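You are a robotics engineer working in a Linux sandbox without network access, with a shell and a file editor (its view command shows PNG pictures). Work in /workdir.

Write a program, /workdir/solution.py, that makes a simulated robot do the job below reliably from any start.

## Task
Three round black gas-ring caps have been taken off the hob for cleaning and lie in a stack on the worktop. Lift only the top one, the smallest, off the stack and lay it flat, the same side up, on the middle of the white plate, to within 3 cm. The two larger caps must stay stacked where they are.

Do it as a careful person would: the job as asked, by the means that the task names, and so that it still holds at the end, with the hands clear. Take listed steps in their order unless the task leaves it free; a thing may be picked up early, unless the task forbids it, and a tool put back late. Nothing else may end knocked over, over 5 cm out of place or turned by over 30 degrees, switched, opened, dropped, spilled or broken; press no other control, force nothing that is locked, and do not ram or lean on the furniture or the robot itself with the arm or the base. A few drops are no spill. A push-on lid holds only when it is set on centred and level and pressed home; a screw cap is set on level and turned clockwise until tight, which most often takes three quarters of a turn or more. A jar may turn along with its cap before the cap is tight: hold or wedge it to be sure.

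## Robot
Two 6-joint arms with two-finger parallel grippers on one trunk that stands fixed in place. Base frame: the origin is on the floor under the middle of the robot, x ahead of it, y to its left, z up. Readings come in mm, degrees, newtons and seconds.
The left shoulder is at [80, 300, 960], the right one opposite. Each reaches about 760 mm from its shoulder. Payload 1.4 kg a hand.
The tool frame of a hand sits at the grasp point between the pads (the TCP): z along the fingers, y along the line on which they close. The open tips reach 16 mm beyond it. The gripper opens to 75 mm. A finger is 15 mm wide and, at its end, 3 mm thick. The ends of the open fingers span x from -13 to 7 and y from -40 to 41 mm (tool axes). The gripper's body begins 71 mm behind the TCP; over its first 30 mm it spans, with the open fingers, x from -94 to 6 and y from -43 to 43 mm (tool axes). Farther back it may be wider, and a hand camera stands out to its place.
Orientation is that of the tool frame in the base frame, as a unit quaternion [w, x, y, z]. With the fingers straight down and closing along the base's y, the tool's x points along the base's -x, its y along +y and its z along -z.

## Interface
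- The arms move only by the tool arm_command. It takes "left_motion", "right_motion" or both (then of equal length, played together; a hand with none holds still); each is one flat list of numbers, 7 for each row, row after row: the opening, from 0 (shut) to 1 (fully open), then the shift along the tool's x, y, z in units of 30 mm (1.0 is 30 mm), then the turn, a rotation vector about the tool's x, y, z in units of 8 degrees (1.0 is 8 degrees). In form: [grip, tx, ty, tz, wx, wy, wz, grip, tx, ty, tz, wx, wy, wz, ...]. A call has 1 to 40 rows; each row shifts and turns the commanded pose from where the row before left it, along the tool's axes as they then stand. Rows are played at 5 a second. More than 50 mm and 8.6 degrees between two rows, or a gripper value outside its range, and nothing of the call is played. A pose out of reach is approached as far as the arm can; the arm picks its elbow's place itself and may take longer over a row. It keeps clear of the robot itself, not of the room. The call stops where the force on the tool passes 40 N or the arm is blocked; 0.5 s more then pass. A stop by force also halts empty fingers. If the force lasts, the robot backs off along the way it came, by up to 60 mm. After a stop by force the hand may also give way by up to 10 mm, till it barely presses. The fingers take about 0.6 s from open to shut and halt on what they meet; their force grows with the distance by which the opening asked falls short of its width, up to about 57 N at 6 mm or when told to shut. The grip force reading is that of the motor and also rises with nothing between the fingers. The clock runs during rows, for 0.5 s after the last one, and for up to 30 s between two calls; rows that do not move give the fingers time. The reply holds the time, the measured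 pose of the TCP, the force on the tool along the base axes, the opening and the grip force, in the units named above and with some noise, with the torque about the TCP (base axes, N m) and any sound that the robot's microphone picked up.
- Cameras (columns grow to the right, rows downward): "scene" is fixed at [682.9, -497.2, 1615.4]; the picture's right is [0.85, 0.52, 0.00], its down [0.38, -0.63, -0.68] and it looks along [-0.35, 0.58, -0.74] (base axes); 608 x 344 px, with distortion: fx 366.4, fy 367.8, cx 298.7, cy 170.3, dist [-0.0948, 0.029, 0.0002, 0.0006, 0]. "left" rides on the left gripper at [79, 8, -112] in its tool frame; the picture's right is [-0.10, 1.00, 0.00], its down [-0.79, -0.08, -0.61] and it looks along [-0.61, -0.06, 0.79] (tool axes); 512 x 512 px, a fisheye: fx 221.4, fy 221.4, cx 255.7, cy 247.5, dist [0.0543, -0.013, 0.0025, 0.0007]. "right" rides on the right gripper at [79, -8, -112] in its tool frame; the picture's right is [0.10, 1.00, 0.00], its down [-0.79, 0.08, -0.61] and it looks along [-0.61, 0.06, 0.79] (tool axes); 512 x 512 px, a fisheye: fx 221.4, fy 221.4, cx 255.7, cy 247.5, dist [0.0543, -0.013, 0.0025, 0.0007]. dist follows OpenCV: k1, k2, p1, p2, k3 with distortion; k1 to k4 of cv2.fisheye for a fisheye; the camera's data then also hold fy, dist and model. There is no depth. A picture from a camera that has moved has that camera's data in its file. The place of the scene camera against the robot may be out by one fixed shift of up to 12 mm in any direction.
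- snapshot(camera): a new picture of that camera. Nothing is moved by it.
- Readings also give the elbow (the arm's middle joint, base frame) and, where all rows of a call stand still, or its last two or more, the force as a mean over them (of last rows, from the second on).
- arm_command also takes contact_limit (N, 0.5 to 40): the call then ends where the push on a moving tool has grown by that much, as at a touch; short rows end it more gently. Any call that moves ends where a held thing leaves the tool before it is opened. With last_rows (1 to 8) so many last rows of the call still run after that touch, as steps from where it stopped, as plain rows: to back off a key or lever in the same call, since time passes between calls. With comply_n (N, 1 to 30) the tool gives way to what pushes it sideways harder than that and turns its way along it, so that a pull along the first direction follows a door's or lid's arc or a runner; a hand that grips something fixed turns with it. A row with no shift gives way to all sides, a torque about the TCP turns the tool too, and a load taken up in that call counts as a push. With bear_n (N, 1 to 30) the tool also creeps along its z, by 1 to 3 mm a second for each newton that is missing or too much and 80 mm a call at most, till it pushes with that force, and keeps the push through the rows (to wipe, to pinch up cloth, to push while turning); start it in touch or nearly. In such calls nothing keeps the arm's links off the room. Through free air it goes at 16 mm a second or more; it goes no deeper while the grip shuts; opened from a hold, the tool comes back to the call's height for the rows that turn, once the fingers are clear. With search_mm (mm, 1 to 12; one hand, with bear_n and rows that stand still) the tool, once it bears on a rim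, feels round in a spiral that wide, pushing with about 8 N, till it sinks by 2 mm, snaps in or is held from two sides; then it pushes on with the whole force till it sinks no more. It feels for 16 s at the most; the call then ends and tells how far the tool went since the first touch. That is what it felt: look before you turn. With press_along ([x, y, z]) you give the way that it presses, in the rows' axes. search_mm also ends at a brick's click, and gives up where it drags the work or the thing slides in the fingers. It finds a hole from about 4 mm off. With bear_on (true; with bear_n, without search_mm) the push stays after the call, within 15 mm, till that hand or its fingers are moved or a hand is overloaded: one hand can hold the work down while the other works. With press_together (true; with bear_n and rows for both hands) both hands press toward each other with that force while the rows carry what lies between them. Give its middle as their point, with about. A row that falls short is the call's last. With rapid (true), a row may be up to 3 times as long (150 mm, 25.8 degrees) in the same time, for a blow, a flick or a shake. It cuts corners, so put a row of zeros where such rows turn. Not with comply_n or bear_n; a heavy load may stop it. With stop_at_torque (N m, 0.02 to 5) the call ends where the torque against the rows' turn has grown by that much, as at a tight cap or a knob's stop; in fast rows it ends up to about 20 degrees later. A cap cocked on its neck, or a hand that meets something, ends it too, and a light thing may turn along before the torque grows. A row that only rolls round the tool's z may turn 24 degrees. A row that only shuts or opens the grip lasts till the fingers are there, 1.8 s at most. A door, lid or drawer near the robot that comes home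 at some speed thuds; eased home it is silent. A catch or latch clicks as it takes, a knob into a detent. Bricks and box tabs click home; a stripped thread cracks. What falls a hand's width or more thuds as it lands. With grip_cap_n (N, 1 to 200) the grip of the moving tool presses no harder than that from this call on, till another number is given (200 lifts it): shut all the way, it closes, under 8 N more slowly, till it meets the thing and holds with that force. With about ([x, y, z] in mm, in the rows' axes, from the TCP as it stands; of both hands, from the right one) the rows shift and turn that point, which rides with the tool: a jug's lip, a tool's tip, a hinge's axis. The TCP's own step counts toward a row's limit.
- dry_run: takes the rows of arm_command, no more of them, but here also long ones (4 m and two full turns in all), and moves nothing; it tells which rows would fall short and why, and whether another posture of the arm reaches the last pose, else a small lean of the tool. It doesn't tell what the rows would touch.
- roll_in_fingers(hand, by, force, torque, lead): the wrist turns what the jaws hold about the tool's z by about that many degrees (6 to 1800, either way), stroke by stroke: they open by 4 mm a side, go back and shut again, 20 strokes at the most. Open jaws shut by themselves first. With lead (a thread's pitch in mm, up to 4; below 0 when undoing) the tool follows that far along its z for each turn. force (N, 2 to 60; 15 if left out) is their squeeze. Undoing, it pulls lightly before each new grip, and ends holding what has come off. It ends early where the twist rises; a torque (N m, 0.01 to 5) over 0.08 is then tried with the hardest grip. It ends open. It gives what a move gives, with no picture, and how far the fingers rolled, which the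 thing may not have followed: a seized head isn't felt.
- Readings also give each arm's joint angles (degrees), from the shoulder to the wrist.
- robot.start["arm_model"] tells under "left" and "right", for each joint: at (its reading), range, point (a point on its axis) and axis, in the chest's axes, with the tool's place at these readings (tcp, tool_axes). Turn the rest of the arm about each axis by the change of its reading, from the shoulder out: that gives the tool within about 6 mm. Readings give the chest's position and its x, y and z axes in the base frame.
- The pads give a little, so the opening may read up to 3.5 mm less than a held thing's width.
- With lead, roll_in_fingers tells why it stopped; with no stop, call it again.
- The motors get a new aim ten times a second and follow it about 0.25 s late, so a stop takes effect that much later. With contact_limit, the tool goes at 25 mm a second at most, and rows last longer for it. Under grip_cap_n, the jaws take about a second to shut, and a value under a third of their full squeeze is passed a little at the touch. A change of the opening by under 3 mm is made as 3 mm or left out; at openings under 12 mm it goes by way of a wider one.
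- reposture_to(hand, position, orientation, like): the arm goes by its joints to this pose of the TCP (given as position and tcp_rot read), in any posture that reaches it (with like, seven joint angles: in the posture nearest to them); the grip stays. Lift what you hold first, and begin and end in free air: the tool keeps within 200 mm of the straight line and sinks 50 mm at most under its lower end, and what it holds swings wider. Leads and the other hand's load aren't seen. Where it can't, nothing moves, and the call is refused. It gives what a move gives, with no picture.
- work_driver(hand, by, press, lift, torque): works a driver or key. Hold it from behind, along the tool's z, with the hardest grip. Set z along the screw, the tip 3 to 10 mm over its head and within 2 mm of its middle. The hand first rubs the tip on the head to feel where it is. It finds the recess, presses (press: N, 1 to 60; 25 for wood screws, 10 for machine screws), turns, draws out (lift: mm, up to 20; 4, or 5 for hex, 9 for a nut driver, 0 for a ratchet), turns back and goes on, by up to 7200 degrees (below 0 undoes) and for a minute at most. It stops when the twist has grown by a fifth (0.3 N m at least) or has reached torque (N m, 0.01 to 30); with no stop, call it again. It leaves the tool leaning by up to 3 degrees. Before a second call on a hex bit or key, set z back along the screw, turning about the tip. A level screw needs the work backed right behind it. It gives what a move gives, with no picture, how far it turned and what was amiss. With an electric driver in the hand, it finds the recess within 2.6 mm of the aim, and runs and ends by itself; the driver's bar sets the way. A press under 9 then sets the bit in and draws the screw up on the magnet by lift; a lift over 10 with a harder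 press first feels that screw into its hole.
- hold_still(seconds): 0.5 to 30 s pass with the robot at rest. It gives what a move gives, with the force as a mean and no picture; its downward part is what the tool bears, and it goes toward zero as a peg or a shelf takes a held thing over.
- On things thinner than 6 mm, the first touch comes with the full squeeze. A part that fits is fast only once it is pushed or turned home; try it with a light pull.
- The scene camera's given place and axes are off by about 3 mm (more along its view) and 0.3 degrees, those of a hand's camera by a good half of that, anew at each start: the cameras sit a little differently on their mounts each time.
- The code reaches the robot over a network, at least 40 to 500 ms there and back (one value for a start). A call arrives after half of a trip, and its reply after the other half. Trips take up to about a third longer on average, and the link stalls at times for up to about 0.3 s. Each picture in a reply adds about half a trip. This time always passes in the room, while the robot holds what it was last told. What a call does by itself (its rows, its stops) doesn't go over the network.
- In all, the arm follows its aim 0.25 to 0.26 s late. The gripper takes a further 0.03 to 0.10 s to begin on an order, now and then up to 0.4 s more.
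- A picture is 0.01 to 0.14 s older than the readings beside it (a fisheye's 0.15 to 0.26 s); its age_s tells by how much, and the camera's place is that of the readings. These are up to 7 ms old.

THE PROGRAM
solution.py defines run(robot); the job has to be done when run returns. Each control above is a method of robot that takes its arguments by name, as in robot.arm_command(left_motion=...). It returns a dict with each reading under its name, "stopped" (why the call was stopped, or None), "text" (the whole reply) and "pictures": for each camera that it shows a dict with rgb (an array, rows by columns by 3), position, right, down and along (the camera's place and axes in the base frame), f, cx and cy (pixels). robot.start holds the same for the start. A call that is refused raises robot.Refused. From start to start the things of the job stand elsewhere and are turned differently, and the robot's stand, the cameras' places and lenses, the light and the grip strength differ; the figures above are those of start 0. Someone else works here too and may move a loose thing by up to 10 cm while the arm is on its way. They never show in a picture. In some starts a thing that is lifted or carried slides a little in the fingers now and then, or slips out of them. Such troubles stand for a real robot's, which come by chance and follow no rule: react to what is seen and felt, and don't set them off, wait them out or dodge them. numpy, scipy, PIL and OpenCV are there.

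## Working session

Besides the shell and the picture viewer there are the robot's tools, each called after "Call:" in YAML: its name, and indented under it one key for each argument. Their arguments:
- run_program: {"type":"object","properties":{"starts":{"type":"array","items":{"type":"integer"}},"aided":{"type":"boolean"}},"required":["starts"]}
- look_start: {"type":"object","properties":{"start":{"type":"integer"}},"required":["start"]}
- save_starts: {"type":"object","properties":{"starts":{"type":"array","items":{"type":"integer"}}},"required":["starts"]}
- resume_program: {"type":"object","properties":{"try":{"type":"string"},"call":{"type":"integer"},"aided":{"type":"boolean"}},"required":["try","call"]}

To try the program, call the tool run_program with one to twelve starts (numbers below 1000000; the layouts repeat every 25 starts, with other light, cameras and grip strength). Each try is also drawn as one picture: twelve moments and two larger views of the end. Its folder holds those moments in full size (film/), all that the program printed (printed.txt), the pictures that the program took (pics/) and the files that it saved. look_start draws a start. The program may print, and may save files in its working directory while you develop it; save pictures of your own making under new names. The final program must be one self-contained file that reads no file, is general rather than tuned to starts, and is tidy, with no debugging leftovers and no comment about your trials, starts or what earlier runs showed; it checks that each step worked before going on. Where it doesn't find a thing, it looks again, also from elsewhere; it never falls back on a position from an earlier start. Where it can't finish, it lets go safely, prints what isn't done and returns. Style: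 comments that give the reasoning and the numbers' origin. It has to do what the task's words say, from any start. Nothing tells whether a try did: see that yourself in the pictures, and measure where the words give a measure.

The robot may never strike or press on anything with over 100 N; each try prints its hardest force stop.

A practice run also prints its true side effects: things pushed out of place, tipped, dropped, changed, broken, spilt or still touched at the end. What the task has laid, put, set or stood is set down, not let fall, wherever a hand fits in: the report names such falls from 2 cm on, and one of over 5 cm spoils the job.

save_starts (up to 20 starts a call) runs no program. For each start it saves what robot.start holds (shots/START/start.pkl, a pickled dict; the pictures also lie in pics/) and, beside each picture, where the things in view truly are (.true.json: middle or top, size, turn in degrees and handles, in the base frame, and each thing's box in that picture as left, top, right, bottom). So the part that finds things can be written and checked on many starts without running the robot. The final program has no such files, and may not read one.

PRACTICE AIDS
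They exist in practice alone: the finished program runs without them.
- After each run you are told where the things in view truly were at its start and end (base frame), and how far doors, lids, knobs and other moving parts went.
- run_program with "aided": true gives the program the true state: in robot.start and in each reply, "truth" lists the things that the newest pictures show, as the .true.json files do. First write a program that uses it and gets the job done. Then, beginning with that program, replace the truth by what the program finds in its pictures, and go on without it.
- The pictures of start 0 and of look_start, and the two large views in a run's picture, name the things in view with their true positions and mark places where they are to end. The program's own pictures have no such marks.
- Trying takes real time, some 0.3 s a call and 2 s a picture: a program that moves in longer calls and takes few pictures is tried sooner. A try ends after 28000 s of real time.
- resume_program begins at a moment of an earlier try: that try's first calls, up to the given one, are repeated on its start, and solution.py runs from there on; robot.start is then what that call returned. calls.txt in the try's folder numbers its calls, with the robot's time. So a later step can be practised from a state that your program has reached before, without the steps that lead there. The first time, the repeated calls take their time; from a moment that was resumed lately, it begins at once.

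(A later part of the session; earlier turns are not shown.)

```bash
cd /workdir && ls parts && cat parts/0*.py parts/10_geom.py parts/50_arm.py
```

```text
10_geom.py
20_view.py
30_fit.py
40_cap.py
50_arm.py
60_job.py
"""Lift the smallest burner cap off its stack and lay it on the middle of the plate.

The scene camera tells roughly where things are. The cap's rim is under 4 mm high,
while the arm's readings are out by a centimetre and several degrees, so the hand is
steered by its own camera: the outline of a round thing of known size gives both its
place and true level. The last millimetres are felt. The cap is carried low, and if
it gets away it is found and taken up again from where it lies.

Lengths are in mm and angles in degrees, in the base frame, unless said otherwise.
"""
import copy
import itertools
from collections import namedtuple

import cv2
import numpy as np
from scipy import ndimage
from scipy.spatial.transform import Rotation

# ---------------------------------------------------------------- the things

UP = np.array([0.0, 0.0, 1.0])
WORKTOP_Z = 900.0          # standard height; each hand zeroes itself on what it sees
SMALL_R, MEDIUM_R, LARGE_R, CAP_H = 23.5, 31.5, 42.5, 5.5
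PLATE_R, PLATE_H, PLATE_FLOOR = 100.0, 20.0, 6.2
PLATE_DISH = ([67.0, 96.0, PLATE_R], [PLATE_FLOOR, PLATE_H, PLATE_H])    # inside: radii, heights

# How the ground round a thing differs from it, as weights of brightness and of warmth.
# A sunlit cap is as bright as the worktop and its shadow darker, but neither is as brown.
BROWNER, LIGHTER, DARKER = (0.6, 1.4), (1.0, 0.8), (-1.0, 1.0)
# A round thing: rings of (radius, height) for each convex part, the circle that stands
# for it in a coarse search, and its ground.
Shape = namedtuple("Shape", "parts radius height ground")
# Where a thing is: the middle of its underside, its axis, and how well it fits (0 to 1).
Pose = namedtuple("Pose", "foot normal match")


def cap_rings(radius, base=0.0):
    """A cap has an upright rim, a rounded edge and a low dome."""
    return [(radius, base), (radius, base + 2.6), (radius - 1.2, base + 3.8),
            (0.6 * radius, base + 4.9), (0.1 * radius, base + CAP_H)]


CAP = Shape([cap_rings(SMALL_R)], SMALL_R, 2.0, BROWNER)
CAP_ON_PLATE = Shape([cap_rings(SMALL_R - 0.4)], SMALL_R, 2.0, LIGHTER)    # white bleeds over its edge
TWO_CAPS = Shape([cap_rings(LARGE_R), cap_rings(MEDIUM_R, CAP_H)], LARGE_R, 2.0, BROWNER)
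THREE_CAPS = Shape(TWO_CAPS.parts + [cap_rings(SMALL_R, 2 * CAP_H)], LARGE_R, 2.0, BROWNER)
PLATE = Shape([[(PLATE_R, PLATE_H - 1.5), (PLATE_R - 1.0, PLATE_H)]], PLATE_R, PLATE_H, DARKER)

# ---------------------------------------------------------------- the gripper

FULL_OPENING = 75.0
GRIP_N = 15                # ample for the cap; a hard squeeze would shoot it out sideways
# Midway between the fingers' lowest corners when the hand leans outward (tool frame).
TIP = np.array([6.0, 0.0, 16.0])
# A finger's outline as its camera sees it: tool x, distance outside the opening, tool z.
FINGER = np.array([[6, 15.2, -30], [6, 7.35, -11], [6, 2.7, 15],
                   [6, 0.3, 15], [-7.3, 0.3, 15], [-30, 0.3, -15.5]])
FINGER_SAMPLES = (10, 14, 3, 6, 14)


class Setback(Exception):
    """A step did not work; the job goes on from a new look."""


class Hopeless(Exception):
    """The job can't be finished."""


# ---------------------------------------------------------------- geometry

def unit(v):
    return v / np.maximum(np.linalg.norm(v, axis=-1, keepdims=True), 1e-9)


def turn(rotvec):
    return Rotation.from_rotvec(rotvec).as_matrix()


def turn_between(a, b):
    """The least rotation from the unit vector a to b (or to each of many b)."""
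    axis = np.cross(a, b)
    return turn(unit(axis) * np.arctan2(np.linalg.norm(axis, axis=-1), b @ a)[..., None])


def tilt_of(normal):
    return np.degrees(np.arccos(np.clip(normal[2], -1, 1)))


def flat_distance(a, b):
    return np.linalg.norm((a - b)[..., :2], axis=-1)


def over(point, height=0.0):
    """The place at this height above the worktop, straight over or under a point."""
    return np.array([point[0], point[1], WORKTOP_Z + height])


def circle(count):
    angles = np.linspace(0, 2 * np.pi, count, endpoint=False)
    return np.c_[np.cos(angles), np.sin(angles), np.zeros(count)]


def grid(middle, reach_x, reach_y, step):
    x, y = np.meshgrid(np.arange(-reach_x, reach_x + 1e-6, step),
                       np.arange(-reach_y, reach_y + 1e-6, step), indexing="ij")
    return over(middle) + np.stack([x, y, np.zeros_like(x)], -1)


def tool_axes(heading, lean):
    """Fingers leaning from straight down toward the heading, their two tips level."""
    return Rotation.from_euler("ZY", [heading, 180 - lean], degrees=True).as_matrix()


def stack_height(radius):
    """Top of the two larger caps at a distance from their middle."""
    return CAP_H * (1.0 * (radius <= LARGE_R) + (radius <= MEDIUM_R))


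def plate_height(radius):
    return np.interp(radius, *PLATE_DISH, right=0.0)


def resting_table(height_at):
    """Height and outward tilt of the small cap by its distance from a round thing's
    middle: it settles at the tilt that brings its own middle lowest."""
    distances = np.arange(0.0, PLATE_R + SMALL_R + 3)
    tilts = np.radians(sorted(range(-30, 41), key=abs))[:, None]
    disc = SMALL_R * np.vstack([circle(16), np.outer(np.linspace(-1, 1, 48), [1, 0, 0])])
    radii = np.hypot(distances[:, None, None] + disc[:, 0] * np.cos(tilts), disc[:, 1])
    heights = (height_at(radii) + disc[:, 0] * np.sin(tilts)).max(axis=2)
    return heights.min(axis=1), tilts[heights.argmin(axis=1), 0]


ON_STACK, ON_PLATE = resting_table(stack_height), resting_table(plate_height)


# ---------------------------------------------------------------- the arms

JOINTS = [0, 1, 3, 4, 5, 6]            # the third of the seven readings is no joint
SHOULDER, ELBOW = 1, 2
# The elbow reads 14 degrees when straight, and the arm jerks about near that. These
# readings keep it 4 mm short of full stretch at all times, and 10 mm in what is planned.
LEAST_BEND, PLANNED_BEND = 28, 36
# How far each joint trails its order; refined from move to move.
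FRICTION = np.array([0.2, 0.6, 0.7, 0.35, 0.25, 0.3])
# The links bend unseen by the motors: mm of droop for each mm of reach beyond 400.
DROOP = 0.05
CUBE = np.array([[x, y, z] for x in (-1, 1) for y in (-1, 1) for z in (-1, 1)], float)


def finger_outline(width):
    """Points and tangents along both fingers' edges, in the tool frame."""
    points, tangents = [], []
    for side in (1, -1):
        corners = (FINGER + [0, width / 2, 0]) * [1, side, 1]
        for a, b, count in zip(corners, corners[1:], FINGER_SAMPLES):
            points += [a + (b - a) * (i + 0.5) / count for i in range(count)]
            tangents += [side * unit(b - a)] * count
    return np.array(points), np.array(tangents)


def gripper_blocks(width):
    """Corners of convex blocks that cover the gripper in its own camera's picture."""
    finger = np.vstack([FINGER, [[6, 27, -47], [-60, 0, -45]]]) + [0, width / 2, 0]
    body = np.array([[x, y, z] for x, z in ((6, -47), (-60, -42), (-20, -200)) for y in (-66, 66)], float)
    return finger, finger * [1, -1, 1], body


class Arm:
    """One arm. A pose is the place of TIP and the tool's axes, both corrected by what
    the hand's camera has shown of the true level and of the worktop's height."""

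    def __init__(self, robot, side):
        self.robot, self.side = robot, side
        model = robot.start["arm_model"][side]
        chest_axes = np.array(robot.start["chest axes"], float)
        chest = np.array(robot.start["chest position"], float)
        self.home = np.array(model["at"], float)[JOINTS]
        self.limits = np.array(model["range"], float)[JOINTS] + [2, -2]
        self.limits[ELBOW, 0] = LEAST_BEND
        self.pivots = chest + np.array(model["point"])[JOINTS] @ chest_axes
        self.shafts = unit(np.array(model["axis"])[JOINTS] @ chest_axes)
        self.home_axes = Rotation.from_matrix((np.array(model["tool_axes"]) @ chest_axes).T).as_matrix()
        self.home_tip = chest + np.array(model["tcp"]) @ chest_axes + self.home_axes @ TIP
        self.base = self.pivots[0]

        self.twist = np.eye(3)         # from the tool's axes as read to the true ones
        self.sunk = 0.0                # how much lower than read it is, besides the droop
        self.levelled_at = None
        self.lead = np.array([-FRICTION, FRICTION])    # for turning back and forth
        self.grip = 1.0
        self.read(robot.start)
        self.aim = (self.read_tip, self.read_axes)     # rows count from the last order
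        self.ordered = self.angles

        view = View(robot.start["pictures"][side])
        self.camera_axes = self.read_axes.T @ view.axes
        self.camera_given = self.read_axes.T @ (view.position - self.read_tip) + TIP
        self.camera_place = self.camera_given
        self.finger_views = []
        self.calibrate(view)

    # -- where it is

    def read(self, reply):
        w, x, y, z = reply[self.side + "_tcp_rot"]
        self.read_axes = Rotation.from_quat([x, y, z, w]).as_matrix()
        self.read_tip = np.array(reply[self.side + "_position"], float) + self.read_axes @ TIP
        self.width = float(reply[self.side + "_gripper_width"])
        # The model is a few mm out, so take the angles at which it gives the pose read.
        given = np.array(reply[self.side + "_joint angles"], float)[JOINTS]
        exact = self.angles_for(self.tip, self.axes, given)
        self.angles = given if exact is None else exact

    def sag(self, point):
        return (self.sunk + DROOP * (self.radius(point) - 400)) * UP

    @property
    def tip(self):
        return self.read_tip - self.sag(self.read_tip)

    @property
    def axes(self):
        return self.read_axes @ self.twist

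    @property
    def holds(self):
        return self.grip == 0 and self.width > SMALL_R

    # -- where it can go

    def forward(self, angles):
        """Tip and tool axes as they would read, and the joints' pivots and shafts."""
        rot, shift, pivots, shafts = np.eye(3), np.zeros(3), [], []
        turns = turn(self.shafts * np.radians(angles - self.home)[:, None])
        for pivot, shaft, joint in zip(self.pivots, self.shafts, turns):
            pivots.append(rot @ pivot + shift)
            shafts.append(rot @ shaft)
            shift, rot = shift + rot @ (pivot - joint @ pivot), rot @ joint
        return rot @ self.home_tip + shift, rot @ self.home_axes, np.array(pivots), np.array(shafts)

    def angles_for(self, tip, axes, angles):
        """Joint angles for a pose by Newton's method, or None if it is out of reach."""
        tip, axes = tip + self.sag(tip), axes @ self.twist.T
        for _ in range(20):
            at, rot, pivots, shafts = self.forward(angles)
            miss = np.r_[tip - at, Rotation.from_matrix(axes @ rot.T).as_rotvec()]
            if np.abs(miss[:3]).max() < 0.01 and np.abs(miss[3:]).max() < 1e-4:
                return angles
            jacobian = np.c_[np.cross(shafts, at - pivots), shafts].T
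            step = np.degrees(np.linalg.lstsq(jacobian, miss, rcond=None)[0])
            angles = np.clip(angles + step * min(1, 20 / np.abs(step).max()), *self.limits.T)
        return None

    def angles_near(self, tip, axes, angles):
        """Joint angles for a pose, drawn in a little if the arm is too short for it."""
        for by in np.arange(0, 30, 1.5):
            found = self.angles_for(self.drawn_in(tip, by), axes, angles)
            if found is not None:
                return found
        raise Setback("the way leads out of reach")

    def reaches(self, tip, axes):
        angles = self.angles_for(tip, axes, self.home)
        return angles is not None and angles[ELBOW] >= PLANNED_BEND

    def heading(self, point):
        return np.degrees(np.arctan2(point[1] - self.base[1], point[0] - self.base[0]))

    def radius(self, point):
        return flat_distance(point, self.base)

    def drawn_in(self, point, by):
        return point + by * unit(over(self.base) - over(point))

    def reach(self, lean, height):
        """How far out the hand gets at this height over the worktop."""
        near, far = 400.0, 720.0
        while far - near > 2:
            radius = (near + far) / 2
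            if self.reaches(over(self.base, height) + [radius, 0, 0], tool_axes(0, lean)):
                near = radius
            else:
                far = radius
        return near

    # -- moving

    def send(self, poses):
        """Play poses (as the motors read them), one row each."""
        for first in range(0, len(poses), 40):
            rows = []
            for tip, axes in poses[first:first + 40]:
                last_tip, last_axes = self.aim
                shift = last_axes.T @ ((tip - axes @ TIP) - (last_tip - last_axes @ TIP))
                spin = Rotation.from_matrix(last_axes.T @ axes).as_rotvec(degrees=True)
                rows += [float(v) for v in (self.grip, *(shift / 30), *(spin / 8))]
                self.aim = (tip, axes)
            reply = self.robot.arm_command(**{self.side + "_motion": rows}, grip_cap_n=GRIP_N)
            self.read(reply)
            if reply["stopped"] or "out of reach" in reply["text"]:
                self.aim, self.ordered = (self.read_tip, self.read_axes), self.angles
                raise Setback(reply["stopped"] or "a pose was out of reach")

    def play(self, path):
        self.ordered = path[-1]
        self.send([self.forward(angles)[:2] for angles in path])

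    def move(self, *legs):
        """Go along straight legs (tip, axes, top speed in mm/s), easing in and out."""
        path, tip, axes = [self.angles], self.tip, self.axes
        for new_tip, new_axes, speed in legs:
            spin = Rotation.from_matrix(new_axes @ axes.T).as_rotvec()
            seconds = max(np.linalg.norm(new_tip - tip) / speed, np.degrees(np.linalg.norm(spin)) / 28)
            count = max(2, int(np.ceil(5 * seconds * np.pi / 2)))
            for share in 0.5 - 0.5 * np.cos(np.linspace(0, np.pi, count + 1)[1:]):
                path.append(self.angles_near(tip + share * (new_tip - tip), turn(share * spin) @ axes, path[-1]))
            tip, axes = new_tip, new_axes
        # Each joint is led by its friction in the way that it is turning. The last row
        # takes most of the lead off, or the joint would creep on.
        path, rows = np.array(path), np.arange(len(path) - 1)
        drive = np.clip((path[np.minimum(rows + 2, len(rows))] - path[np.maximum(rows - 2, 0)]) / 0.12, -1, 1)
        middle, half = self.lead.mean(axis=0), (self.lead[1] - self.lead[0]) / 2
        led = path[1:] + middle + half * drive
        self.play([*led, led[-1], path[-1] + middle + 0.3 * half * drive[-1]])
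        short = np.clip(path[-1] - self.angles, -0.5, 0.5)
        self.lead += 0.5 * short * [drive[-1] == -1, drive[-1] == 1]
        self.lead = np.clip(self.lead, [-2 * FRICTION, 0 * FRICTION], [0 * FRICTION, 2 * FRICTION])
        trace("move", self.side, tip, "err", self.tip - tip, "short", short, "lead", self.lead[:, 1:4].ravel(), "elbow", self.angles[2]) #DEV

    def touch(self, expected, spare):
        """Lower the hand till it stays behind its order; False if it met nothing.

        Only the shoulder turns, so no other joint's friction spoils the aim, and the
        soft arm presses with about a newton, far less than the force reading can tell.
        """
        angles = self.ordered.copy()
        angles[SHOULDER] = self.angles[SHOULDER] + self.lead[1, SHOULDER]
        per_mm = np.eye(6)[SHOULDER] * np.degrees(1 / flat_distance(self.tip, self.forward(angles)[2][SHOULDER]))
        expected, goal, stalled = max(expected, 0.0), self.tip[2] - expected, False
        self.play([angles + depth * per_mm for depth in np.linspace(0, expected, 2 + int(expected / 3))])
        for depth in expected + np.arange(2.5, spare + 0.1, 2.5):
            before, stalled_before = self.tip[2], stalled
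            self.play([angles + depth * per_mm])
            trace("touch", expected, depth, "z", before, self.tip[2]) #DEV
            stalled = before - self.tip[2] < 1.0
            if stalled and (stalled_before or self.tip[2] < goal + 1.5):    # too early may be friction
                return True
        return False

    def set_opening(self, width):
        self.grip = width / FULL_OPENING
        self.send([self.aim] * (3 if width else 6))    # a capped grip needs a second to settle

    # -- its camera

    def calibrate(self, view):
        """Find where the camera truly sits, from the fingers' outline in all views so far."""
        view = copy.copy(view)
        view.axes = self.camera_axes
        self.finger_views.append((view, self.width))
        for spread in (4, 3, 2, 1.5, 1):
            weight, pull = np.eye(3) / 4, (self.camera_given - self.camera_place) / 4    # given to 2 mm
            for view, width in self.finger_views:
                view.position = self.camera_place
                points, tangents = finger_outline(width)
                pixels, normals = outward(view, points, tangents)
                offsets, clear, _ = edge_offsets(view, pixels, normals, spread, (1.0, 1.0))
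                slopes = np.array([((view.project(points - step) - pixels) * normals).sum(axis=1) / 0.1
                                   for step in 0.1 * np.eye(3)]).T
                clear = clear / (1 + (2 * offsets / spread) ** 2)
                weight += slopes.T @ (slopes * clear[:, None])
                pull += slopes.T @ (clear * offsets)
            self.camera_place = self.camera_place + np.linalg.solve(weight, pull)

    def look(self, calibrate=False):
        view = View(self.robot.snapshot(camera=self.side)["pictures"][self.side])
        if calibrate:
            self.calibrate(view)
        view.position, view.axes = self.camera_place, self.camera_axes
        for block in gripper_blocks(self.width):
            view = view.without(block, 2)
        self.mount(view)
        return blind_to(view, CAP, self.tip - UP, margin=6) if self.holds else view

    def mount(self, view):
        view.position = self.tip + self.axes @ (self.camera_place - TIP)
        view.axes = self.axes @ self.camera_axes

    def level(self, view, pose):
        """Correct hand and view so that this thing stands flat on the worktop; gives where."""
        fix = turn_between(pose.normal, UP)
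        foot = self.tip + fix @ (pose.foot - self.tip)
        self.twist = self.read_axes.T @ fix @ self.axes
        self.sunk += foot[2] - WORKTOP_Z
        self.levelled_at = self.tip
        self.mount(view)
        trace("level", self.side, "tilt", np.degrees(pose.normal[:2]), "foot", foot, "m", float(pose.match), "sunk", self.sunk, "r", flat_distance(self.tip, self.base), "tip-foot", self.tip - over(foot)) #DEV
        return over(foot)

    def doubts(self):
        """How far out to suppose the hand's view, the likelier first."""
        near = self.levelled_at is not None and flat_distance(self.tip, self.levelled_at) < 150
        return [LEVELLED_DOUBT] * int(near) + [NEAR_DOUBT]

    def hide_in(self, view):
        """The view, blind to this arm, whose links are about 80 mm thick."""
        joints = [*self.forward(self.angles)[2], self.tip - 50 * self.axes[:, 2]]
        for a, b in zip(joints, joints[1:]):
            view = view.without(np.vstack([a + 35 * CUBE, b + 35 * CUBE]), 0)
        return view

cat: 'parts/0*.py': No such file or directory
```

```bash
cd /workdir && cat parts/20_view.py parts/30_fit.py parts/40_cap.py
```

```text
# ---------------------------------------------------------------- pictures

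class View:
    """A picture with its camera model and a mask of the pixels that show the room."""

    def __init__(self, picture):
        self.position = np.array(picture["position"], float)
        self.axes = np.array([picture[k] for k in ("right", "down", "along")], float).T
        self.focal = np.array([picture["f"], picture.get("fy", picture["f"])])
        self.centre = np.array([picture["cx"], picture["cy"]])
        self.dist = np.r_[picture.get("dist", []), np.zeros(5)]
        self.fisheye = picture.get("model") == "fisheye"
        rgb = cv2.GaussianBlur(np.asarray(picture["rgb"], np.float32), (0, 0), 0.6) + 10
        self.grey = rgb.mean(axis=2)
        # In logarithms, exposure and colour cast drop out of all differences.
        self.tone = np.log(cv2.GaussianBlur(self.grey, (0, 0), 1.0))
        self.warmth = 2 * cv2.GaussianBlur(np.log(rgb[..., 0] / rgb[..., 2]), (0, 0), 0.7)
        self.redness = cv2.GaussianBlur(np.log(rgb[..., 0] / rgb[..., 1]), (0, 0), 1.2)
        self.free = np.ones(self.grey.shape, np.uint8)
        if self.fisheye:               # black outside the lens's circle
            rows, cols = np.indices(self.grey.shape)
            self.free[np.hypot(cols - self.centre[0], rows - self.centre[1]) > 0.49 * cols.max()] = 0

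    def project(self, points):
        x, y, z = np.moveaxis((points - self.position) @ self.axes, -1, 0)
        k = self.dist
        if self.fisheye:
            r = np.maximum(np.hypot(x, y), 1e-9)
            t = np.arctan2(r, z)
            s = t * (1 + t**2 * (k[0] + t**2 * (k[1] + t**2 * (k[2] + t**2 * k[3])))) / r
            u, v = s * x, s * y
        else:
            x, y = x / np.maximum(z, 1.0), y / np.maximum(z, 1.0)
            r2 = np.minimum(x * x + y * y, 2.0)    # the polynomial folds back far outside
            s = 1 + r2 * (k[0] + r2 * (k[1] + r2 * k[4]))
            u = s * x + 2 * k[2] * x * y + k[3] * (r2 + 2 * x * x)
            v = s * y + 2 * k[3] * x * y + k[2] * (r2 + 2 * y * y)
        return np.stack([u, v], -1) * self.focal + self.centre

    def sees(self, pixels):
        return sample(self.free, pixels, order=0, mode="constant") > 0

    def cover(self, points, margin):
        """Mask of the pixels behind a convex body, widened by a margin in pixels."""
        mask = np.zeros_like(self.free)
        hull = cv2.convexHull(np.clip(self.project(points), -1e4, 1e4).round().astype(np.int32))
        cv2.fillConvexPoly(mask, hull, 1)
        return cv2.dilate(mask, np.ones((2 * margin + 1, 2 * margin + 1), np.uint8))

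    def without(self, points, margin):
        """The same view, blind to a convex body."""
        other = copy.copy(self)
        other.free = self.free & ~self.cover(points, margin)
        return other


def sample(image, pixels, order=1, mode="nearest"):
    return ndimage.map_coordinates(image, [pixels[..., 1], pixels[..., 0]], order=order, mode=mode)


def outward(view, points, tangents):
    """Pixels of outline points and the outline's outward normals in the picture."""
    pixels = view.project(points)
    along = unit(view.project(points + tangents) - pixels)
    return pixels, np.stack([-along[..., 1], along[..., 0]], -1)


def like_plate(view, pixels, known):
    """Whether pixels are about as white as known ones of the plate, shadows allowed."""
    tone, redness = (sample(image, pixels) - np.median(sample(image, known)) for image in (view.tone, view.redness))
    return (tone > -0.5) & (redness < 0.04)


def edge_offsets(view, pixels, normals, spread, ground):
    """For each outline point: how many pixels farther out the edge lies, how clear it
    is (0 to 1) and whether that place is in sight. It is sought within about spread."""
    span = np.ceil(3 * spread + 3)
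    steps = np.arange(-span, span + 0.1, 0.5)
    lines = pixels[:, None] + normals[:, None] * steps[:, None]
    # Averaging along the outline wipes out the worktop's speckle.
    grey = ndimage.uniform_filter1d(sample(view.grey, lines), 5, axis=0)
    warmth = ndimage.uniform_filter1d(sample(view.warmth, lines), 5, axis=0)
    rise = np.gradient(grey, 0.5, axis=1) / ndimage.uniform_filter1d(grey, 41, axis=1)
    edge = ground[0] * rise + ground[1] * np.gradient(warmth, 0.5, axis=1)
    if ground == DARKER:
        # Glare may be brighter than the plate, and no edge beyond other things is its rim.
        white = like_plate(view, lines, (pixels + pixels.mean(axis=0)) / 2)
        passed = np.cumsum(~white & view.sees(lines), axis=1) / 2
        edge = np.maximum(edge, 1.5 * rise * white) * np.clip(2 - passed / 3, 0, 1)
    # From afar only a lasting step counts, not the thin lines of the inner rims.
    edge = np.maximum(ndimage.gaussian_filter1d(edge, min(spread - 0.9, 4), axis=1), 0)
    likely = edge * np.exp(-0.5 * (steps / spread) ** 2)
    best = steps[likely.argmax(axis=1)]
    peak = edge**2 * np.exp(-0.5 * ((steps - best[:, None]) / 1.2) ** 2) + 1e-12
    offsets = (peak * steps).sum(axis=1) / peak.sum(axis=1)
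    strength = likely.max(axis=1) ** 2
    seen = view.sees(pixels) & view.sees(pixels + normals * offsets[:, None])
    return offsets, seen * strength / (strength + 0.05**2), seen    # 5 % a pixel: half clear


# ---------------------------------------------------------------- finding round things

# How far a view may be out in height and tilt.
SCENE_DOUBT = (8, 0.5)
NEAR_DOUBT = (15, 4)       # a hand's, by the arm's readings
FAR_DOUBT = (35, 4)        # from afar, those few degrees come to more
LEVELLED_DOUBT = (4, 1.2)  # near where the hand was last levelled by sight


def body_points(rings, foot, normal):
    points = np.vstack([radius * circle(72) + height * UP for radius, height in rings])
    return foot + points @ turn_between(UP, normal).T


def blind_to(view, shape, foot, normal=UP, margin=1):
    return view.without(body_points(sum(shape.parts, []), foot, normal), margin)


def silhouette(view, rings, foot, normal):
    """Points, about two pixels apart, and tangents round one convex part."""
    body = body_points(rings, foot, normal)
    # A fisheye bends the outline, but it is convex in a pinhole view aimed at the thing.
    rays = unit(body - view.position)
    rays = rays @ turn_between(UP, unit(rays.mean(axis=0)))
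    flat = 1e3 * rays[:, :2] / np.maximum(rays[:, 2:], 0.05)
    hull = cv2.convexHull(flat.astype(np.float32), clockwise=True, returnPoints=False)[:, 0]
    loop = body[np.r_[hull, hull[0]]]
    run = np.r_[0, np.cumsum(np.linalg.norm(np.diff(view.project(loop), axis=0), axis=1))]
    at = np.linspace(0, run[-1], int(np.clip(run[-1] / 2, 40, 200)), endpoint=False)
    points = np.stack([np.interp(at, run, c) for c in loop.T], -1)
    return points, unit(np.roll(points, -1, 0) - np.roll(points, 1, 0))


def outline(view, shape, foot, normal):
    """Points and tangents of a shape's outer outline: what no other part lies behind."""
    loops = [silhouette(view, rings, foot, normal) for rings in shape.parts]
    pixels = [view.project(points).astype(np.float32) for points, _ in loops]
    keep = [np.array([all(cv2.pointPolygonTest(other, pixel, True) < -0.5
                          for other in pixels if other is not own) for pixel in own.tolist()])
            for own in pixels]
    return [np.vstack([loop[i][k] for loop, k in zip(loops, keep)]) for i in (0, 1)]


def fit_shape(view, shape, foot, normal, doubt, start=None):
    """Pull a shape's outline onto the picture's edges, from coarse to fine.

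    doubt tells how far the guess may be out: sideways, in height, and in tilt. The
    outline sets out from the guess, or from another place if start is given.
    """
    def pose(state):                   # the tilt is kept as a slope in per cent
        return state[:3], unit(np.r_[state[3:], 100.0])

    sideways, height, tilt = doubt
    guess = np.r_[foot, 100 * normal[:2] / normal[2]]
    state = guess if start is None else np.r_[start, guess[3:]]
    prior = np.diag(1 / np.array([50, 50, height, 1.75 * tilt, 1.75 * tilt]) ** 2)
    widest = np.clip(0.6 * sideways * view.focal[0] / np.linalg.norm(foot - view.position), 1.5, 14)
    for spread in [*np.geomspace(widest, 1, int(3 + 3 * np.log(widest))), 1]:
        foot, normal = pose(state)
        points, tangents = outline(view, shape, foot, normal)
        if len(points) < 20:
            return Pose(foot, normal, 0.0)
        pixels, normals = outward(view, points, tangents)
        offsets, clear, seen = edge_offsets(view, pixels, normals, spread, shape.ground)
        slopes = np.zeros((len(points), 5))
        for i, step in enumerate(0.1 * np.eye(5)):
            new_foot, new_normal = pose(state + step)
            moved = new_foot + (points - foot) @ turn_between(normal, new_normal).T
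            slopes[:, i] = ((view.project(moved) - pixels) * normals).sum(axis=1) / 0.1
        change = np.zeros(5)
        for _ in range(4):             # least squares that discounts stray edges
            miss = offsets - slopes @ change
            weights = clear / (1 + (miss / (0.6 * spread)) ** 2) / (3 * spread**2)
            change = np.linalg.solve(slopes.T @ (slopes * weights[:, None]) + prior,
                                     slopes.T @ (weights * offsets) + prior @ (guess - state))
        state = state + change
    # Up to 40 % of the outline may be hidden without counting against the match.
    match = (clear * (np.abs(miss) < 1.0)).sum() / max(seen.sum(), 0.6 * len(seen))
    return Pose(*pose(state), match - 0.01 * (state - guess) @ prior @ (state - guess))


def ring_points(feet, normals, ring):
    """A ring of points, given in a thing's own frame, at each of many poses."""
    return feet[:, None] + ring @ np.swapaxes(turn_between(UP, normals), 1, 2)


def rim_pixels(view, shape, feet, normals, scale):
    return view.project(ring_points(feet, normals, scale * shape.radius * circle(32) + shape.height * UP))


def best_of(poses, least=0.0):
    return max((pose for pose in poses if pose and pose.match > least), key=lambda pose: pose.match, default=None)


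def judged(view, shape, pose):
    """The pose with its match lowered as far as inside and ground look wrong."""
    body = body_points(sum(shape.parts, []), pose.foot, pose.normal)
    depth = cv2.distanceTransform(view.cover(body, 0), cv2.DIST_L2, 3)
    inside = (depth > 1.5) & (view.free > 0)
    around = (view.cover(body, 7) & ~view.cover(body, 2) & view.free) > 0
    # Under 10 pixels across, any bar of the hob's grate would pass for a cap.
    if depth.max() < 5 or inside.sum() < 0.4 * (depth > 1.5).sum() or around.sum() < 40:
        return pose._replace(match=0.0)

    def parting(image, least):         # 1 if a threshold parts inside from ground
        low, high = np.median(image[inside]), np.median(image[around])
        share = min((image[inside] < (low + high) / 2).mean(), (image[around] > (low + high) / 2).mean())
        return np.clip((share - 0.5) / 0.3, 0, 1) * np.clip((high - low) / least, 0, 1)

    if shape.ground == BROWNER:        # the hob's steel looks warm too, but yellow, not red
        trust = parting(view.redness, 0.04)
    elif shape.ground == LIGHTER:      # on the plate's brim, some of the ground is worktop
        lighter, redder = (image - np.median(image[inside]) for image in (view.tone, view.redness))
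        trust = parting(np.minimum(np.maximum(lighter, 6 * redder), 0.6), 0.3)
    else:                              # glare can outshine the plate, but not on all sides
        grain = np.median(np.hypot(*np.gradient(view.tone))[inside])
        trust = float(depth.max() > 12 and grain < 0.015
                      and np.median(view.tone[inside]) > np.percentile(view.tone[around], 25) + 0.1
                      and np.median(view.warmth[inside]) < np.median(view.warmth[around]) + 0.05)
        pixels = np.argwhere(inside)[:, ::-1]
        brim = like_plate(view, pixels[depth[inside] <= np.median(depth[inside])], pixels)
        trust *= np.clip((brim.mean() - 0.6) / 0.3, 0, 1)
    judged.last = (pose.match, trust) #DEV
    return pose._replace(match=pose.match * trust)


def find_shape(view, shape, places, doubt, normals=UP):
    """The best fit of a shape among a grid of places, or None if none is convincing.

    doubt tells how far the places may be out, in height and in tilt.
    """
    feet, normals = places.reshape(-1, 3), np.broadcast_to(normals, places.shape).reshape(-1, 3)
    # Doubt about height and tilt is doubt about how large the thing looks.
    scale = min(0.2, 0.02 * doubt[1] + 0.5 * doubt[0] / max(view.position[2] - WORKTOP_Z, 1))
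    slack = min(0.3, scale + 4 / shape.radius)
    inner, outer = (rim_pixels(view, shape, feet, normals, 1 + s) for s in (-slack, slack))
    tones = sample(view.tone, inner)
    steps = (shape.ground[0] * (sample(view.tone, outer) - tones)
             + shape.ground[1] * (sample(view.warmth, outer) - sample(view.warmth, inner)))
    scores = (np.tanh(steps / 0.25) * (view.sees(inner) & view.sees(outer))).mean(axis=1)
    scores -= np.median(np.abs(tones - np.roll(tones, 1, axis=1)), axis=1)
    highest = ndimage.maximum_filter(scores.reshape(places.shape[:-1]), 7).ravel()
    peaks = sorted(np.flatnonzero((scores == highest) & (scores > 0.25)), key=lambda i: -scores[i])

    def fitted(i, start=None):
        return judged(view, shape, fit_shape(view, shape, feet[i], normals[i], (slack * shape.radius, *doubt), start))

    if not peaks:
        return None
    best, i = max(((fitted(i), i) for i in peaks[:6]), key=lambda fit: fit[0].match)
    # It may have caught on a shadow: start again nearer and farther.
    ray = best.foot - view.position
    best = best_of([best, *(fitted(i, best.foot + s * scale * ray) for s in (-0.5, 0, 0.5))])
    find_shape.last = best #DEV
    return best_of([best], 0.45)


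# ---------------------------------------------------------------- finding stack, plate and cap

FLAT = 4.0                 # a cap that lies flat is seen at less tilt than this


def resting_poses(places, middle, table):
    """Feet and normals that the small cap would have at these places near a round thing."""
    index = np.minimum(flat_distance(places, middle).round().astype(int), len(table[0]) - 1)
    height, tilt = (column[index][..., None] for column in table)
    return places + height * UP, np.cos(tilt) * UP + np.sin(tilt) * unit(places - middle)


def find_plate(view, places, doubt):
    """From close by, a doubtful height changes the plate's look a lot, so try several."""
    heights = range(-14, 15, 7) if doubt == NEAR_DOUBT else [0]
    return find_shape(view, PLATE, places[:, :, None] + np.outer(heights, UP), doubt)


def find_stack(view, places, doubt):
    return best_of(find_shape(view, shape, places, doubt) for shape in (THREE_CAPS, TWO_CAPS))


def settled(view, cap, plate):
    """What a cap rests on tells its distance better than its size does; where the two
    disagree much, the fit counts for less."""
    normal = cap.normal if tilt_of(cap.normal) > FLAT else UP
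    if flat_distance(cap.foot, plate) < PLATE_R:
        height = resting_poses(over(cap.foot), plate, ON_PLATE)[0][2]
    else:
        height = WORKTOP_Z + SMALL_R * np.hypot(*normal[:2])
    ray, rise = cap.foot - view.position, height - cap.foot[2]
    excess = max(abs(rise) - 6 - np.linalg.norm(ray) / 50, 0)
    return Pose(cap.foot + ray * rise / ray[2], normal, cap.match - 0.02 * excess)


def find_loose_cap(view, places, stack, plate, doubt):
    """The small cap on the worktop or the plate, or leaning on stack or plate."""
    view = blind_to(view, TWO_CAPS, stack)
    feet, normals = resting_poses(places, stack, ON_STACK)
    beside = find_shape(blind_to(view, PLATE, plate), CAP, feet, doubt, normals)
    feet, normals = resting_poses(grid(plate, 126, 126, 3), plate, ON_PLATE)
    upon = find_shape(view, CAP_ON_PLATE, feet, doubt, normals)
    if upon and flat_distance(upon.foot, plate) > PLATE_R + SMALL_R:
        upon = None
    caps = [settled(view, cap, plate) for cap in (beside, upon) if cap]
    find_loose_cap.last = caps #DEV
    return best_of([cap for cap in caps if flat_distance(cap.foot, stack) > LARGE_R], 0.55)


def find_cap_on_stack(view, stack):
    """Black on black, only the near rim shows: a lit edge with a dark band under it."""
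    feet, normals = (a.reshape(-1, 3) for a in resting_poses(grid(stack, 54, 54, 1.0), stack, ON_STACK))
    near = circle(48)[circle(48) @ unit(over(view.position) - stack) > -0.2]
    lit, dark = (view.project(ring_points(feet, normals, radius * near + height * UP))
                 for radius, height in ((SMALL_R - 1.0, 3.5), (SMALL_R + 0.8, 0.3)))
    seen = view.sees(lit) & view.sees(dark)
    for radius, base in ((LARGE_R, 0.0), (MEDIUM_R, CAP_H)):    # the larger caps' own dark bands
        low, high = (view.cover(body_points([ring], stack, UP), 0)
                     for ring in ((radius + 2.5, base), (radius - 0.5, base + 3)))
        seen &= sample(low & ~high, dark, order=0) == 0
    steps = np.tanh((sample(view.tone, lit) - sample(view.tone, dark)) / 0.15)
    scores = (steps * seen).sum(axis=1) / np.maximum(seen.sum(axis=1), 0.8 * len(near))

    # No worktop may show where the cap would be.
    black, brown = (np.median(sample(view.warmth, view.project(stack + radius * circle(48))))
                    for radius in (MEDIUM_R, 1.7 * LARGE_R))
    top = sample(view.warmth, rim_pixels(view, CAP, feet, normals, 0.8))
    scores -= 2 * np.clip((top - black) / max(brown - black, 0.1) - 0.3, 0, 0.7).mean(axis=1)

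    # The middle of the peak is steadier than its top.
    peak = (flat_distance(feet, feet[scores.argmax()]) < 4) * np.maximum(scores - 0.8 * scores.max(), 1e-9)
    find_cap_on_stack.last = (scores.max(), scores[flat_distance(feet, feet[scores.argmax()]) > 7].max()) #DEV
    return Pose(peak @ feet / peak.sum(), unit(peak @ normals), scores.max())
```

```bash
cd /workdir && cat dev/trace.py dev/s.py dev/t.sh; python dev/s.py 015 'plan|GRIP|SETBACK' | cut -c1-220
```

```text
import pickle as _pk
np.set_printoptions(suppress=True, linewidth=250, precision=2, legacy="1.25")
_LOG, _TXT, _NOTES, _TRUTH = [], [], [], {}
def trace(*a):
    _TXT.append("[%d] " % (len(_LOG) - 1) + " ".join("%.2f" % x if isinstance(x, float) else str(x) for x in a))
def note(tag, job, view, cap):
    i = max(k for k, l in enumerate(_LOG) if job.arm.side in l["r"].get("pictures", {}))
    _NOTES.append(dict(i=i, side=job.arm.side, position=view.position, axes=view.axes, free=np.packbits(view.free), stack=job.stack.middle, plate=job.plate.middle, guess=tuple(job.cap), cap=cap and tuple(cap), truth=dict(_TRUTH)))
    out = ["CAP", cap and ("d_stack", cap.foot - job.stack.middle, "d_plate", cap.foot - job.plate.middle, "tilt %.1f m %.2f" % (tilt_of(cap.normal), cap.match))]
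    if "small burner cap" in _TRUTH and "side plate" in _TRUTH and "large burner cap" in _TRUTH:
        c = np.array(_TRUTH["small burner cap"]["centre"]) - [0, 0, 2.75]
        out += ["TRUE", c - over(_TRUTH["large burner cap"]["centre"]), c - over(_TRUTH["side plate"]["centre"]), _TRUTH["small burner cap"]["tilt"]]
    trace(*out)
class _Spy:
    def __init__(s, robot):
        s._r = robot; s.start = robot.start; s.Refused = robot.Refused
        s._note("start", {}, robot.start)
    def _note(s, name, kw, r):
        _LOG.append(dict(name=name, kw=kw, r=r))
        for t in r.get("truth", []): _TRUTH[t["name"]] = t
        if r.get("stopped"): trace("STOPPED", r["stopped"], r.get("time_s"))
        for k in r:
            if "sound" in k or "reach" in k or "heard" in k: trace("NOTE", k, r[k])
    def __getattr__(s, name):
        def call(**kw):
            r = getattr(s._r, name)(**kw); s._note(name, kw, r); return r
        return call
_run = run
def run(robot):
    try: _run(_Spy(robot))
    finally:
        _pk.dump(_LOG, open("log.pkl", "wb")); _pk.dump(_NOTES, open("notes.pkl", "wb")); open("trace.txt", "w").write("\n".join(_TXT) + "\n")
import sys,re,glob
# compact summary: s.py RUNPREFIX [regex]
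pat=sys.argv[2] if len(sys.argv)>2 else 'plan|GRIP|SETB|CAP|not seen|NOTE|moved|hunch|DROP'
for r in sorted(glob.glob(f'/workdir/runs/{sys.argv[1]}*' if not sys.argv[1].endswith('$') else f'/workdir/runs/{sys.argv[1][:-1]}')):
    print('==',r.split('/')[-1]); out=''
    for l in open(r+'/trace.txt'):
        if not re.search(pat,l): continue
        l=re.sub(r"array|Pose\(foot=|normal=|match=|[(),']|; the commanded pose.*|which is not.*|stopped in | hand\): the held thing| intr 0.00|tilt 0.0 ",'',l.strip())
        l=l.replace('d_stack','S').replace('d_plate','P').replace('plan left','L').replace('plan right','R').replace('CAP ','')
        l=re.sub(r'\[[^\]]* [^\]]*\]',lambda m:','.join(str(round(float(x))) if abs(float(x))>1 or 'hunch' not in l else x for x in m.group(0)[1:-1].split()),l)
        l=re.sub(r' r \d+\.\d+ \d+\.\d+','',l); l=re.sub(r'cost (\d+)\.\d+',r'c\1',l); l=re.sub(' +',' ',l)
        if re.match(r'\[\d+\] [LR] ',l): out+=' >'+l.split('] ',1)[1]
        else: out+='\n'+re.sub(r'^\[(\d+)\]',r'\1',l)
    print(out.strip())
#!/bin/bash
sed -E 's/ short .* elbow/ elbow/; s/  +/ /g; s/\[ /[/g; s/ \]/]/g; s/array//g; s/(0\.[0-9]{2})[0-9]+/\1/g; s/Pose\(foot=//g; s/normal=//g; s/match=//g; s/[(),]//g' /workdir/runs/$1/trace.txt
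== 015_start27
>R 0 38 c7 >R 0 38 cost -0.20
16 GRIP height 0.62 off -1,0,1 width 45.40
17 SETBACK row 6 right left the tool >R 0 43 c1
33 GRIP height 0.96 off 1,0,1 width 44.90
34 SETBACK row 13 right left the tool >R 0 32 c0 >R 0 32 cost -0.80
52 GRIP height -0.29 off 0,0,-1 width 45.40
== 015_start28
>L 0 48 c14 >L 0 48 c5
16 GRIP height 1.39 off 1,0,1 width 45.20
17 SETBACK row 8 left left the tool >L 0 52 c6
32 GRIP height 0.53 off 0,1,1 width 45.20
== 015_start31
>L 0 48 c13 >L 0 48 c5
17 GRIP height 0.41 off 1,-2,0 width 45.30
== 015_start32
>R 0 43 c7 >R 0 43 c0
16 GRIP height 0.36 off -1,0,0 width 45.70
== 015_start34
>R 0 25 c0 >R 0 25 cost -1.50
28 GRIP height -1.07 off -1,1,-1 width 45.40
== 015_start48
>L 0 48 c14 >L 0 48 c6
18 GRIP height 0.91 off 1,-1,1 width 45.20
19 SETBACK row 7 left left the tool >L 0 52 c8
33 GRIP height 0.86 off 2,-1,1 width 43.50
33 SETBACK the fingers shut to 43.5 mm  >L 0 52 c10
50 SETBACK row 6 left left the tool >L 20 52 c10
66 GRIP height 0.56 off 2,-1,1 width 43.20
66 SETBACK the fingers shut to 43.2 mm  >L 0 48 c8
83 GRIP height 0.53 off -1,1,0 width 44.40
```

```bash
cd /workdir && dev/t.sh 015_start48 | cut -c1-200 | sed -n 1,110p
```

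```text
[1] search stack of caps [558.81 176.97 897.86] [0. 0. 1.] 0.93
[2] search plate [623.21 -27.31 908.01] [-0. -0. 1.] 0.96
[2] plan left 0 48 cost 14.40 intr 0.00 r 513.81 651.51
[3] move left [382.3 302.78 970.] err [0.5 -0.22 0.02] elbow 77.47
[4] move left [510.27 188.96 991.] err [-1.78 0.43 -1.59] elbow 100.90
[5] level left tilt [-3.19 -2.75] foot [575. 164.86 902.08] m 0.86 sunk 2.08 r 461.98 tip-foot [-66.51 24.52 87.33]
[5] top [0.9 -2.42 11.] 0.90 0.48
[5] CAP 'd_stack' [0. 0. 11.] 'd_plate' [-50.22 200.52 11.] 'tilt 0.0 m 0.90' TRUE [0. 0. 11.25] [-67. 196. 11.25] 0
[6] plan left 0 48 cost 6.04 intr 0.00 r 532.49 657.47
[8] move left [575. 164.86 943.] err [-1.32 -0.5 -0.09] elbow 93.07
[9] level left tilt [0.17 -0.8] foot [574.41 169.02 898.58] m 0.83 sunk 0.66 r 531.34 tip-foot [-0.72 -4.66 44.33]
[9] align 32 [-0.72 -4.66 1.33] beside 4.69 roll 0.59
[10] move left [574.41 169.02 925.] err [0.24 0.7 1.92] elbow 96.60
[11] level left tilt [-0.21 -0.07] foot [575.58 171.03 901.02] m 0.74 sunk 1.69 r 530.92 tip-foot [-0.94 -1.31 25.9]
[11] align 14 [-0.94 -1.31 0.9] beside 1.49 roll 0.03
[12] move left [575.58 171.03 918.] err [-0.41 -1.14 -0.77] elbow 97.38
[13] level left tilt [0.17 -0.11] foot [574.94 171.5 899.3] m 0.79 sunk 0.99 r 531.39 tip-foot [0.23 -1.6 17.94]
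[13] align 7 [0.23 -1.6 -0.06] beside 1.50 roll 0.08
[14] move left [574.94 171.5 918.] err [0.43 -1.07 0.13] elbow 97.32
[15] level left tilt [0.19 -0.22] foot [574.62 171.42 900.23] m 0.76 sunk 1.22 r 531.46 tip-foot [0.75 -0.98 17.9]
[15] align 7 [0.75 -0.98 -0.1] beside 0.77 roll 0.19
[17] touch 5.90 8.40 z 912.02 911.91
[18] GRIP height 0.91 off [0.92 -1.17 1.02] width 45.20
[19] STOPPED stopped in row 7 left hand: the held thing left the tool; the commanded pose is now the measured one 26.80
[19] SETBACK stopped in row 7 left hand: the held thing left the tool; the commanded pose is now the measured one
[21] move left [530.54 170.06 991.] err [1.16 -0.42 -0.09] elbow 95.73
[22] level left tilt [-0.07 0.44] foot [575.11 165.25 900.62] m 0.87 sunk 1.84 r 489.44 tip-foot [-43.4 4.38 90.29]
[22] top [-2.08 -1.72 11.] 0.88 0.49
[22] CAP 'd_stack' [0. 0. 11.] 'd_plate' [-53.49 201.8  11.] 'tilt 0.0 m 0.89' TRUE [-3. 0. 11.25] [-70. 196. 11.25] 0
[23] plan left 0 52 cost 8.67 intr 0.00 r 532.49 660.83
[25] move left [575.11 165.25 943.] err [-2.16 -0.55 -2.68] elbow 98.80
[26] level left tilt [0.43 -0.43] foot [575.23 171.19 899.49] m 0.80 sunk 1.33 r 530.54 tip-foot [-2.28 -6.48 40.83]
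[26] align 32 [-2.28 -6.48 -2.17] beside 6.84 roll 0.25
[27] move left [575.23 171.19 925.] err [-0.89 -0.19 -0.88] elbow 101.12
[28] level left tilt [0.21 -0.2] foot [574.24 170.97 900.17] m 0.73 sunk 1.50 r 530.32 tip-foot [0.1 0.02 23.95]
[28] align 14 [0.1 0.02 -1.05] beside 0.04 roll 0.12
[29] move left [574.24 170.97 918.] err [0.53 -0.59 1.05] elbow 101.84
[30] level left tilt [-0.23 0.02] foot [574.89 170.73 899.95] m 0.78 sunk 1.45 r 530.89 tip-foot [-0.12 -0.34 19.09]
[30] align 7 [-0.12 -0.34 1.09] beside 0.36 roll 0.03
[32] touch 7.09 9.59 z 912.20 911.86
[33] GRIP height 0.86 off [1.64 -0.97 1.47] width 43.50
[33] SETBACK the fingers shut to 43.5 mm which is not the small cap's rim
[36] touch 0.57 3.07 z 913.05 912.84
[38] move left [529.19 182. 991.] err [0.46 -0.6 -1.47] elbow 102.21
[39] level left tilt [-0.2 0.15] foot [575.32 165.34 901.59] m 0.86 sunk 3.04 r 484.43 tip-foot [-45.68 16.05 87.94]
[39] top [-2.19 -2.04 11.] 0.89 0.50
[39] CAP 'd_stack' [0. 0. 11.] 'd_plate' [-54.06 202.17 11.] 'tilt 0.0 m 0.90' TRUE [-3. 0. 11.25] [-70. 196. 11.25] 0
[40] plan left 0 52 cost 10.08 intr 0.00 r 532.67 661.65
[42] move left [575.32 165.34 943.] err [0.44 -0.27 -1.31] elbow 97.65
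[43] level left tilt [0.53 -0.19] foot [575.28 168.52 897.91] m 0.78 sunk 0.96 r 533.17 tip-foot [0.48 -3.45 43.78]
[43] align 32 [0.48 -3.45 0.78] beside 3.22 roll 0.12
[44] move left [575.28 168.52 925.] err [1.78 0.25 2.82] elbow 100.40
[45] level left tilt [-0.41 0.1] foot [576.05 170.85 901.17] m 0.72 sunk 2.13 r 533.50 tip-foot [1.01 -2.07 26.64]
[45] align 14 [1.01 -2.07 1.64] beside 1.77 roll 0.01
[46] move left [576.05 170.85 918.] err [-0.53 -0.6 -0.1] elbow 101.86
[47] level left tilt [0.36 -0.27] foot [574.95 171.02 899.08] m 0.75 sunk 1.21 r 531.65 tip-foot [0.57 -0.78 18.83]
[47] align 7 [0.57 -0.78 0.83] beside 0.62 roll 0.02
[49] touch 6.83 9.33 z 912.45 912.11
[50] STOPPED stopped in row 6 left hand: the held thing left the tool; the commanded pose is now the measured one 67.80
[50] SETBACK stopped in row 6 left hand: the held thing left the tool; the commanded pose is now the measured one
[52] move left [533.13 181.24 991.] err [1.49 -0.34 0.75] elbow 103.37
[53] level left tilt [-0.8 0.03] foot [574.86 166.38 902.11] m 0.87 sunk 3.31 r 489.38 tip-foot [-40.24 14.52 89.64]
[53] top [-10.71 0.51 11.] 0.90 0.59
[53] CAP 'd_stack' [-10.71 0.51 11.] 'd_plate' [-65.23 203.72 11.] 'tilt 0.0 m 0.92' TRUE [-13. 2. 11.25] [-80. 198. 11.25] 0
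[54] plan left 20 52 cost 10.41 intr 0.00 r 521.48 661.65
[56] move left [564.15 166.89 943.] err [-1.72 1.73 -1.67] elbow 95.93
[57] level left tilt [-0.18 0.84] foot [572.9 168.86 898.25] m 0.85 sunk 1.56 r 519.37 tip-foot [-10.47 -0.25 43.08]
[57] align 32 [0.24 -0.76 0.08] beside 0.77 roll 0.91
[58] move left [562.18 169.37 925.] err [0.43 0.1 -1.48] elbow 99.62
[59] level left tilt [-0.01 0.03] foot [574.03 170.6 899.39] m 0.77 sunk 0.95 r 519.34 tip-foot [-11.41 -1.13 24.13]
[59] align 14 [-0.7 -1.64 -0.87] beside 1.56 roll 0.10
[60] move left [563.32 171.11 918.] err [-1.67 1.66 -0.97] elbow 101.42
[61] level left tilt [0.06 0.22] foot [574.42 170.79 900.68] m 0.81 sunk 1.63 r 517.57 tip-foot [-12.77 1.98 16.36]
[61] align 7 [-2.06 1.47 -1.64] beside 1.67 roll 0.30
[62] move left [563.7 171.3 918.] err [-0.35 0.01 1.36] elbow 100.50
[63] level left tilt [0.08 -0.04] foot [573.97 171.02 899.37] m 0.84 sunk 1.00 r 519.59 tip-foot [-10.62 0.3 19.99]
[63] align 7 [0.09 -0.21 1.99] beside 0.22 roll 0.05
[65] touch 7.99 10.49 z 912.08 911.56
[66] GRIP height 0.56 off [1.9 -1.45 1.32] width 43.20
[66] SETBACK the fingers shut to 43.2 mm which is not the small cap's rim
[69] touch 0.62 3.12 z 912.93 912.93
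[71] move left [517.3 182.63 991.] err [-0.15 0.68 0.22] elbow 100.93
[72] level left tilt [-0.5 -0.09] foot [572.91 164.44 900.95] m 0.89 sunk 1.95 r 471.86 tip-foot [-55.76 18.86 90.27]
[72] top [-10.93 -3.9 11.] 0.73 0.62
[72] CAP 'd_stack' [-10.93 -3.9  11.] 'd_plate' [-61.12 197.05 11.] 'tilt 0.0 m 0.79' TRUE [-13. -3. 11.25] [-80. 193. 11.25] 0
[73] plan left 0 48 cost 8.27 intr 0.00 r 521.05 656.09
[75] move left [561.98 160.54 943.] err [0.69 -0.55 -1.32] elbow 96.73
[76] level left tilt [-0.33 -0.01] foot [573.43 169.99 901.31] m 0.80 sunk 3.26 r 521.86 tip-foot [-10.76 -10. 40.36]
[76] align 32 [0.17 -6.1 -2.64] beside 5.85 roll 0.14
[77] move left [562.5 166.09 925.] err [-0.54 0.65 -0.33] elbow 99.73
[78] level left tilt [-0.91 -0.32] foot [575.97 169.59 898.6] m 0.79 sunk 1.86 r 519.40 tip-foot [-14.01 -2.84 26.07]
[78] align 14 [-3.08 1.06 1.07] beside 0.23 roll 0.53
[79] move left [565.04 165.69 918.] err [0.09 0.81 -1.73] elbow 101.63
[80] level left tilt [-0.36 -0.02] foot [576.61 169.05 899.9] m 0.80 sunk 1.75 r 522.52 tip-foot [-11.48 -2.55 16.37]
[80] align 7 [-0.55 1.35 -1.63] beside 1.16 roll 0.05
[82] touch 4.37 6.87 z 912.73 911.53
[83] GRIP height 0.53 off [-0.94 0.94 0.42] width 44.40
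[84] move left [623.1 -36.51 937.] err [-2.47 -0.56 1.43] elbow 40.46
[85] level left tilt [1.41 0.08] foot [640.45 -31.36 896.73] m 0.86 sunk -1.52 r 654.26 tip-foot [-19.83 -5.71 41.7]
[85] carry tip [620.63 -37.07 941.7] spot [623.1 -36.51 900.] w 44.10
[86] move left [636.35 -29.02 916.2] err [-0.72 -0.46 -4.56] elbow 36.86
[88] touch 4.44 6.94 z 906.62 905.39
[89] touch 4.44 9.44 z 905.39 905.88
[91] move left [593.01 -5.12 986.2] err [0.63 -0.74 -2.4] elbow 49.37
[92] level left tilt [0.18 0.01] foot [637.92 -31.76 901.8] m 0.87 sunk 0.29 r 615.18 tip-foot [-44.28 25.91 81.99]
[92] CAP 'd_stack' [50.41 -198.09 6.2] 'd_plate' [-10.9  2.72 6.2] 'tilt 0.0 m 0.90' TRUE [58. -196. 6.25] [-9. 0. 6.25] 0
[94] move left [390. 300.2 1070.] err [-1.51 1.48 0.93] elbow 104.25
```

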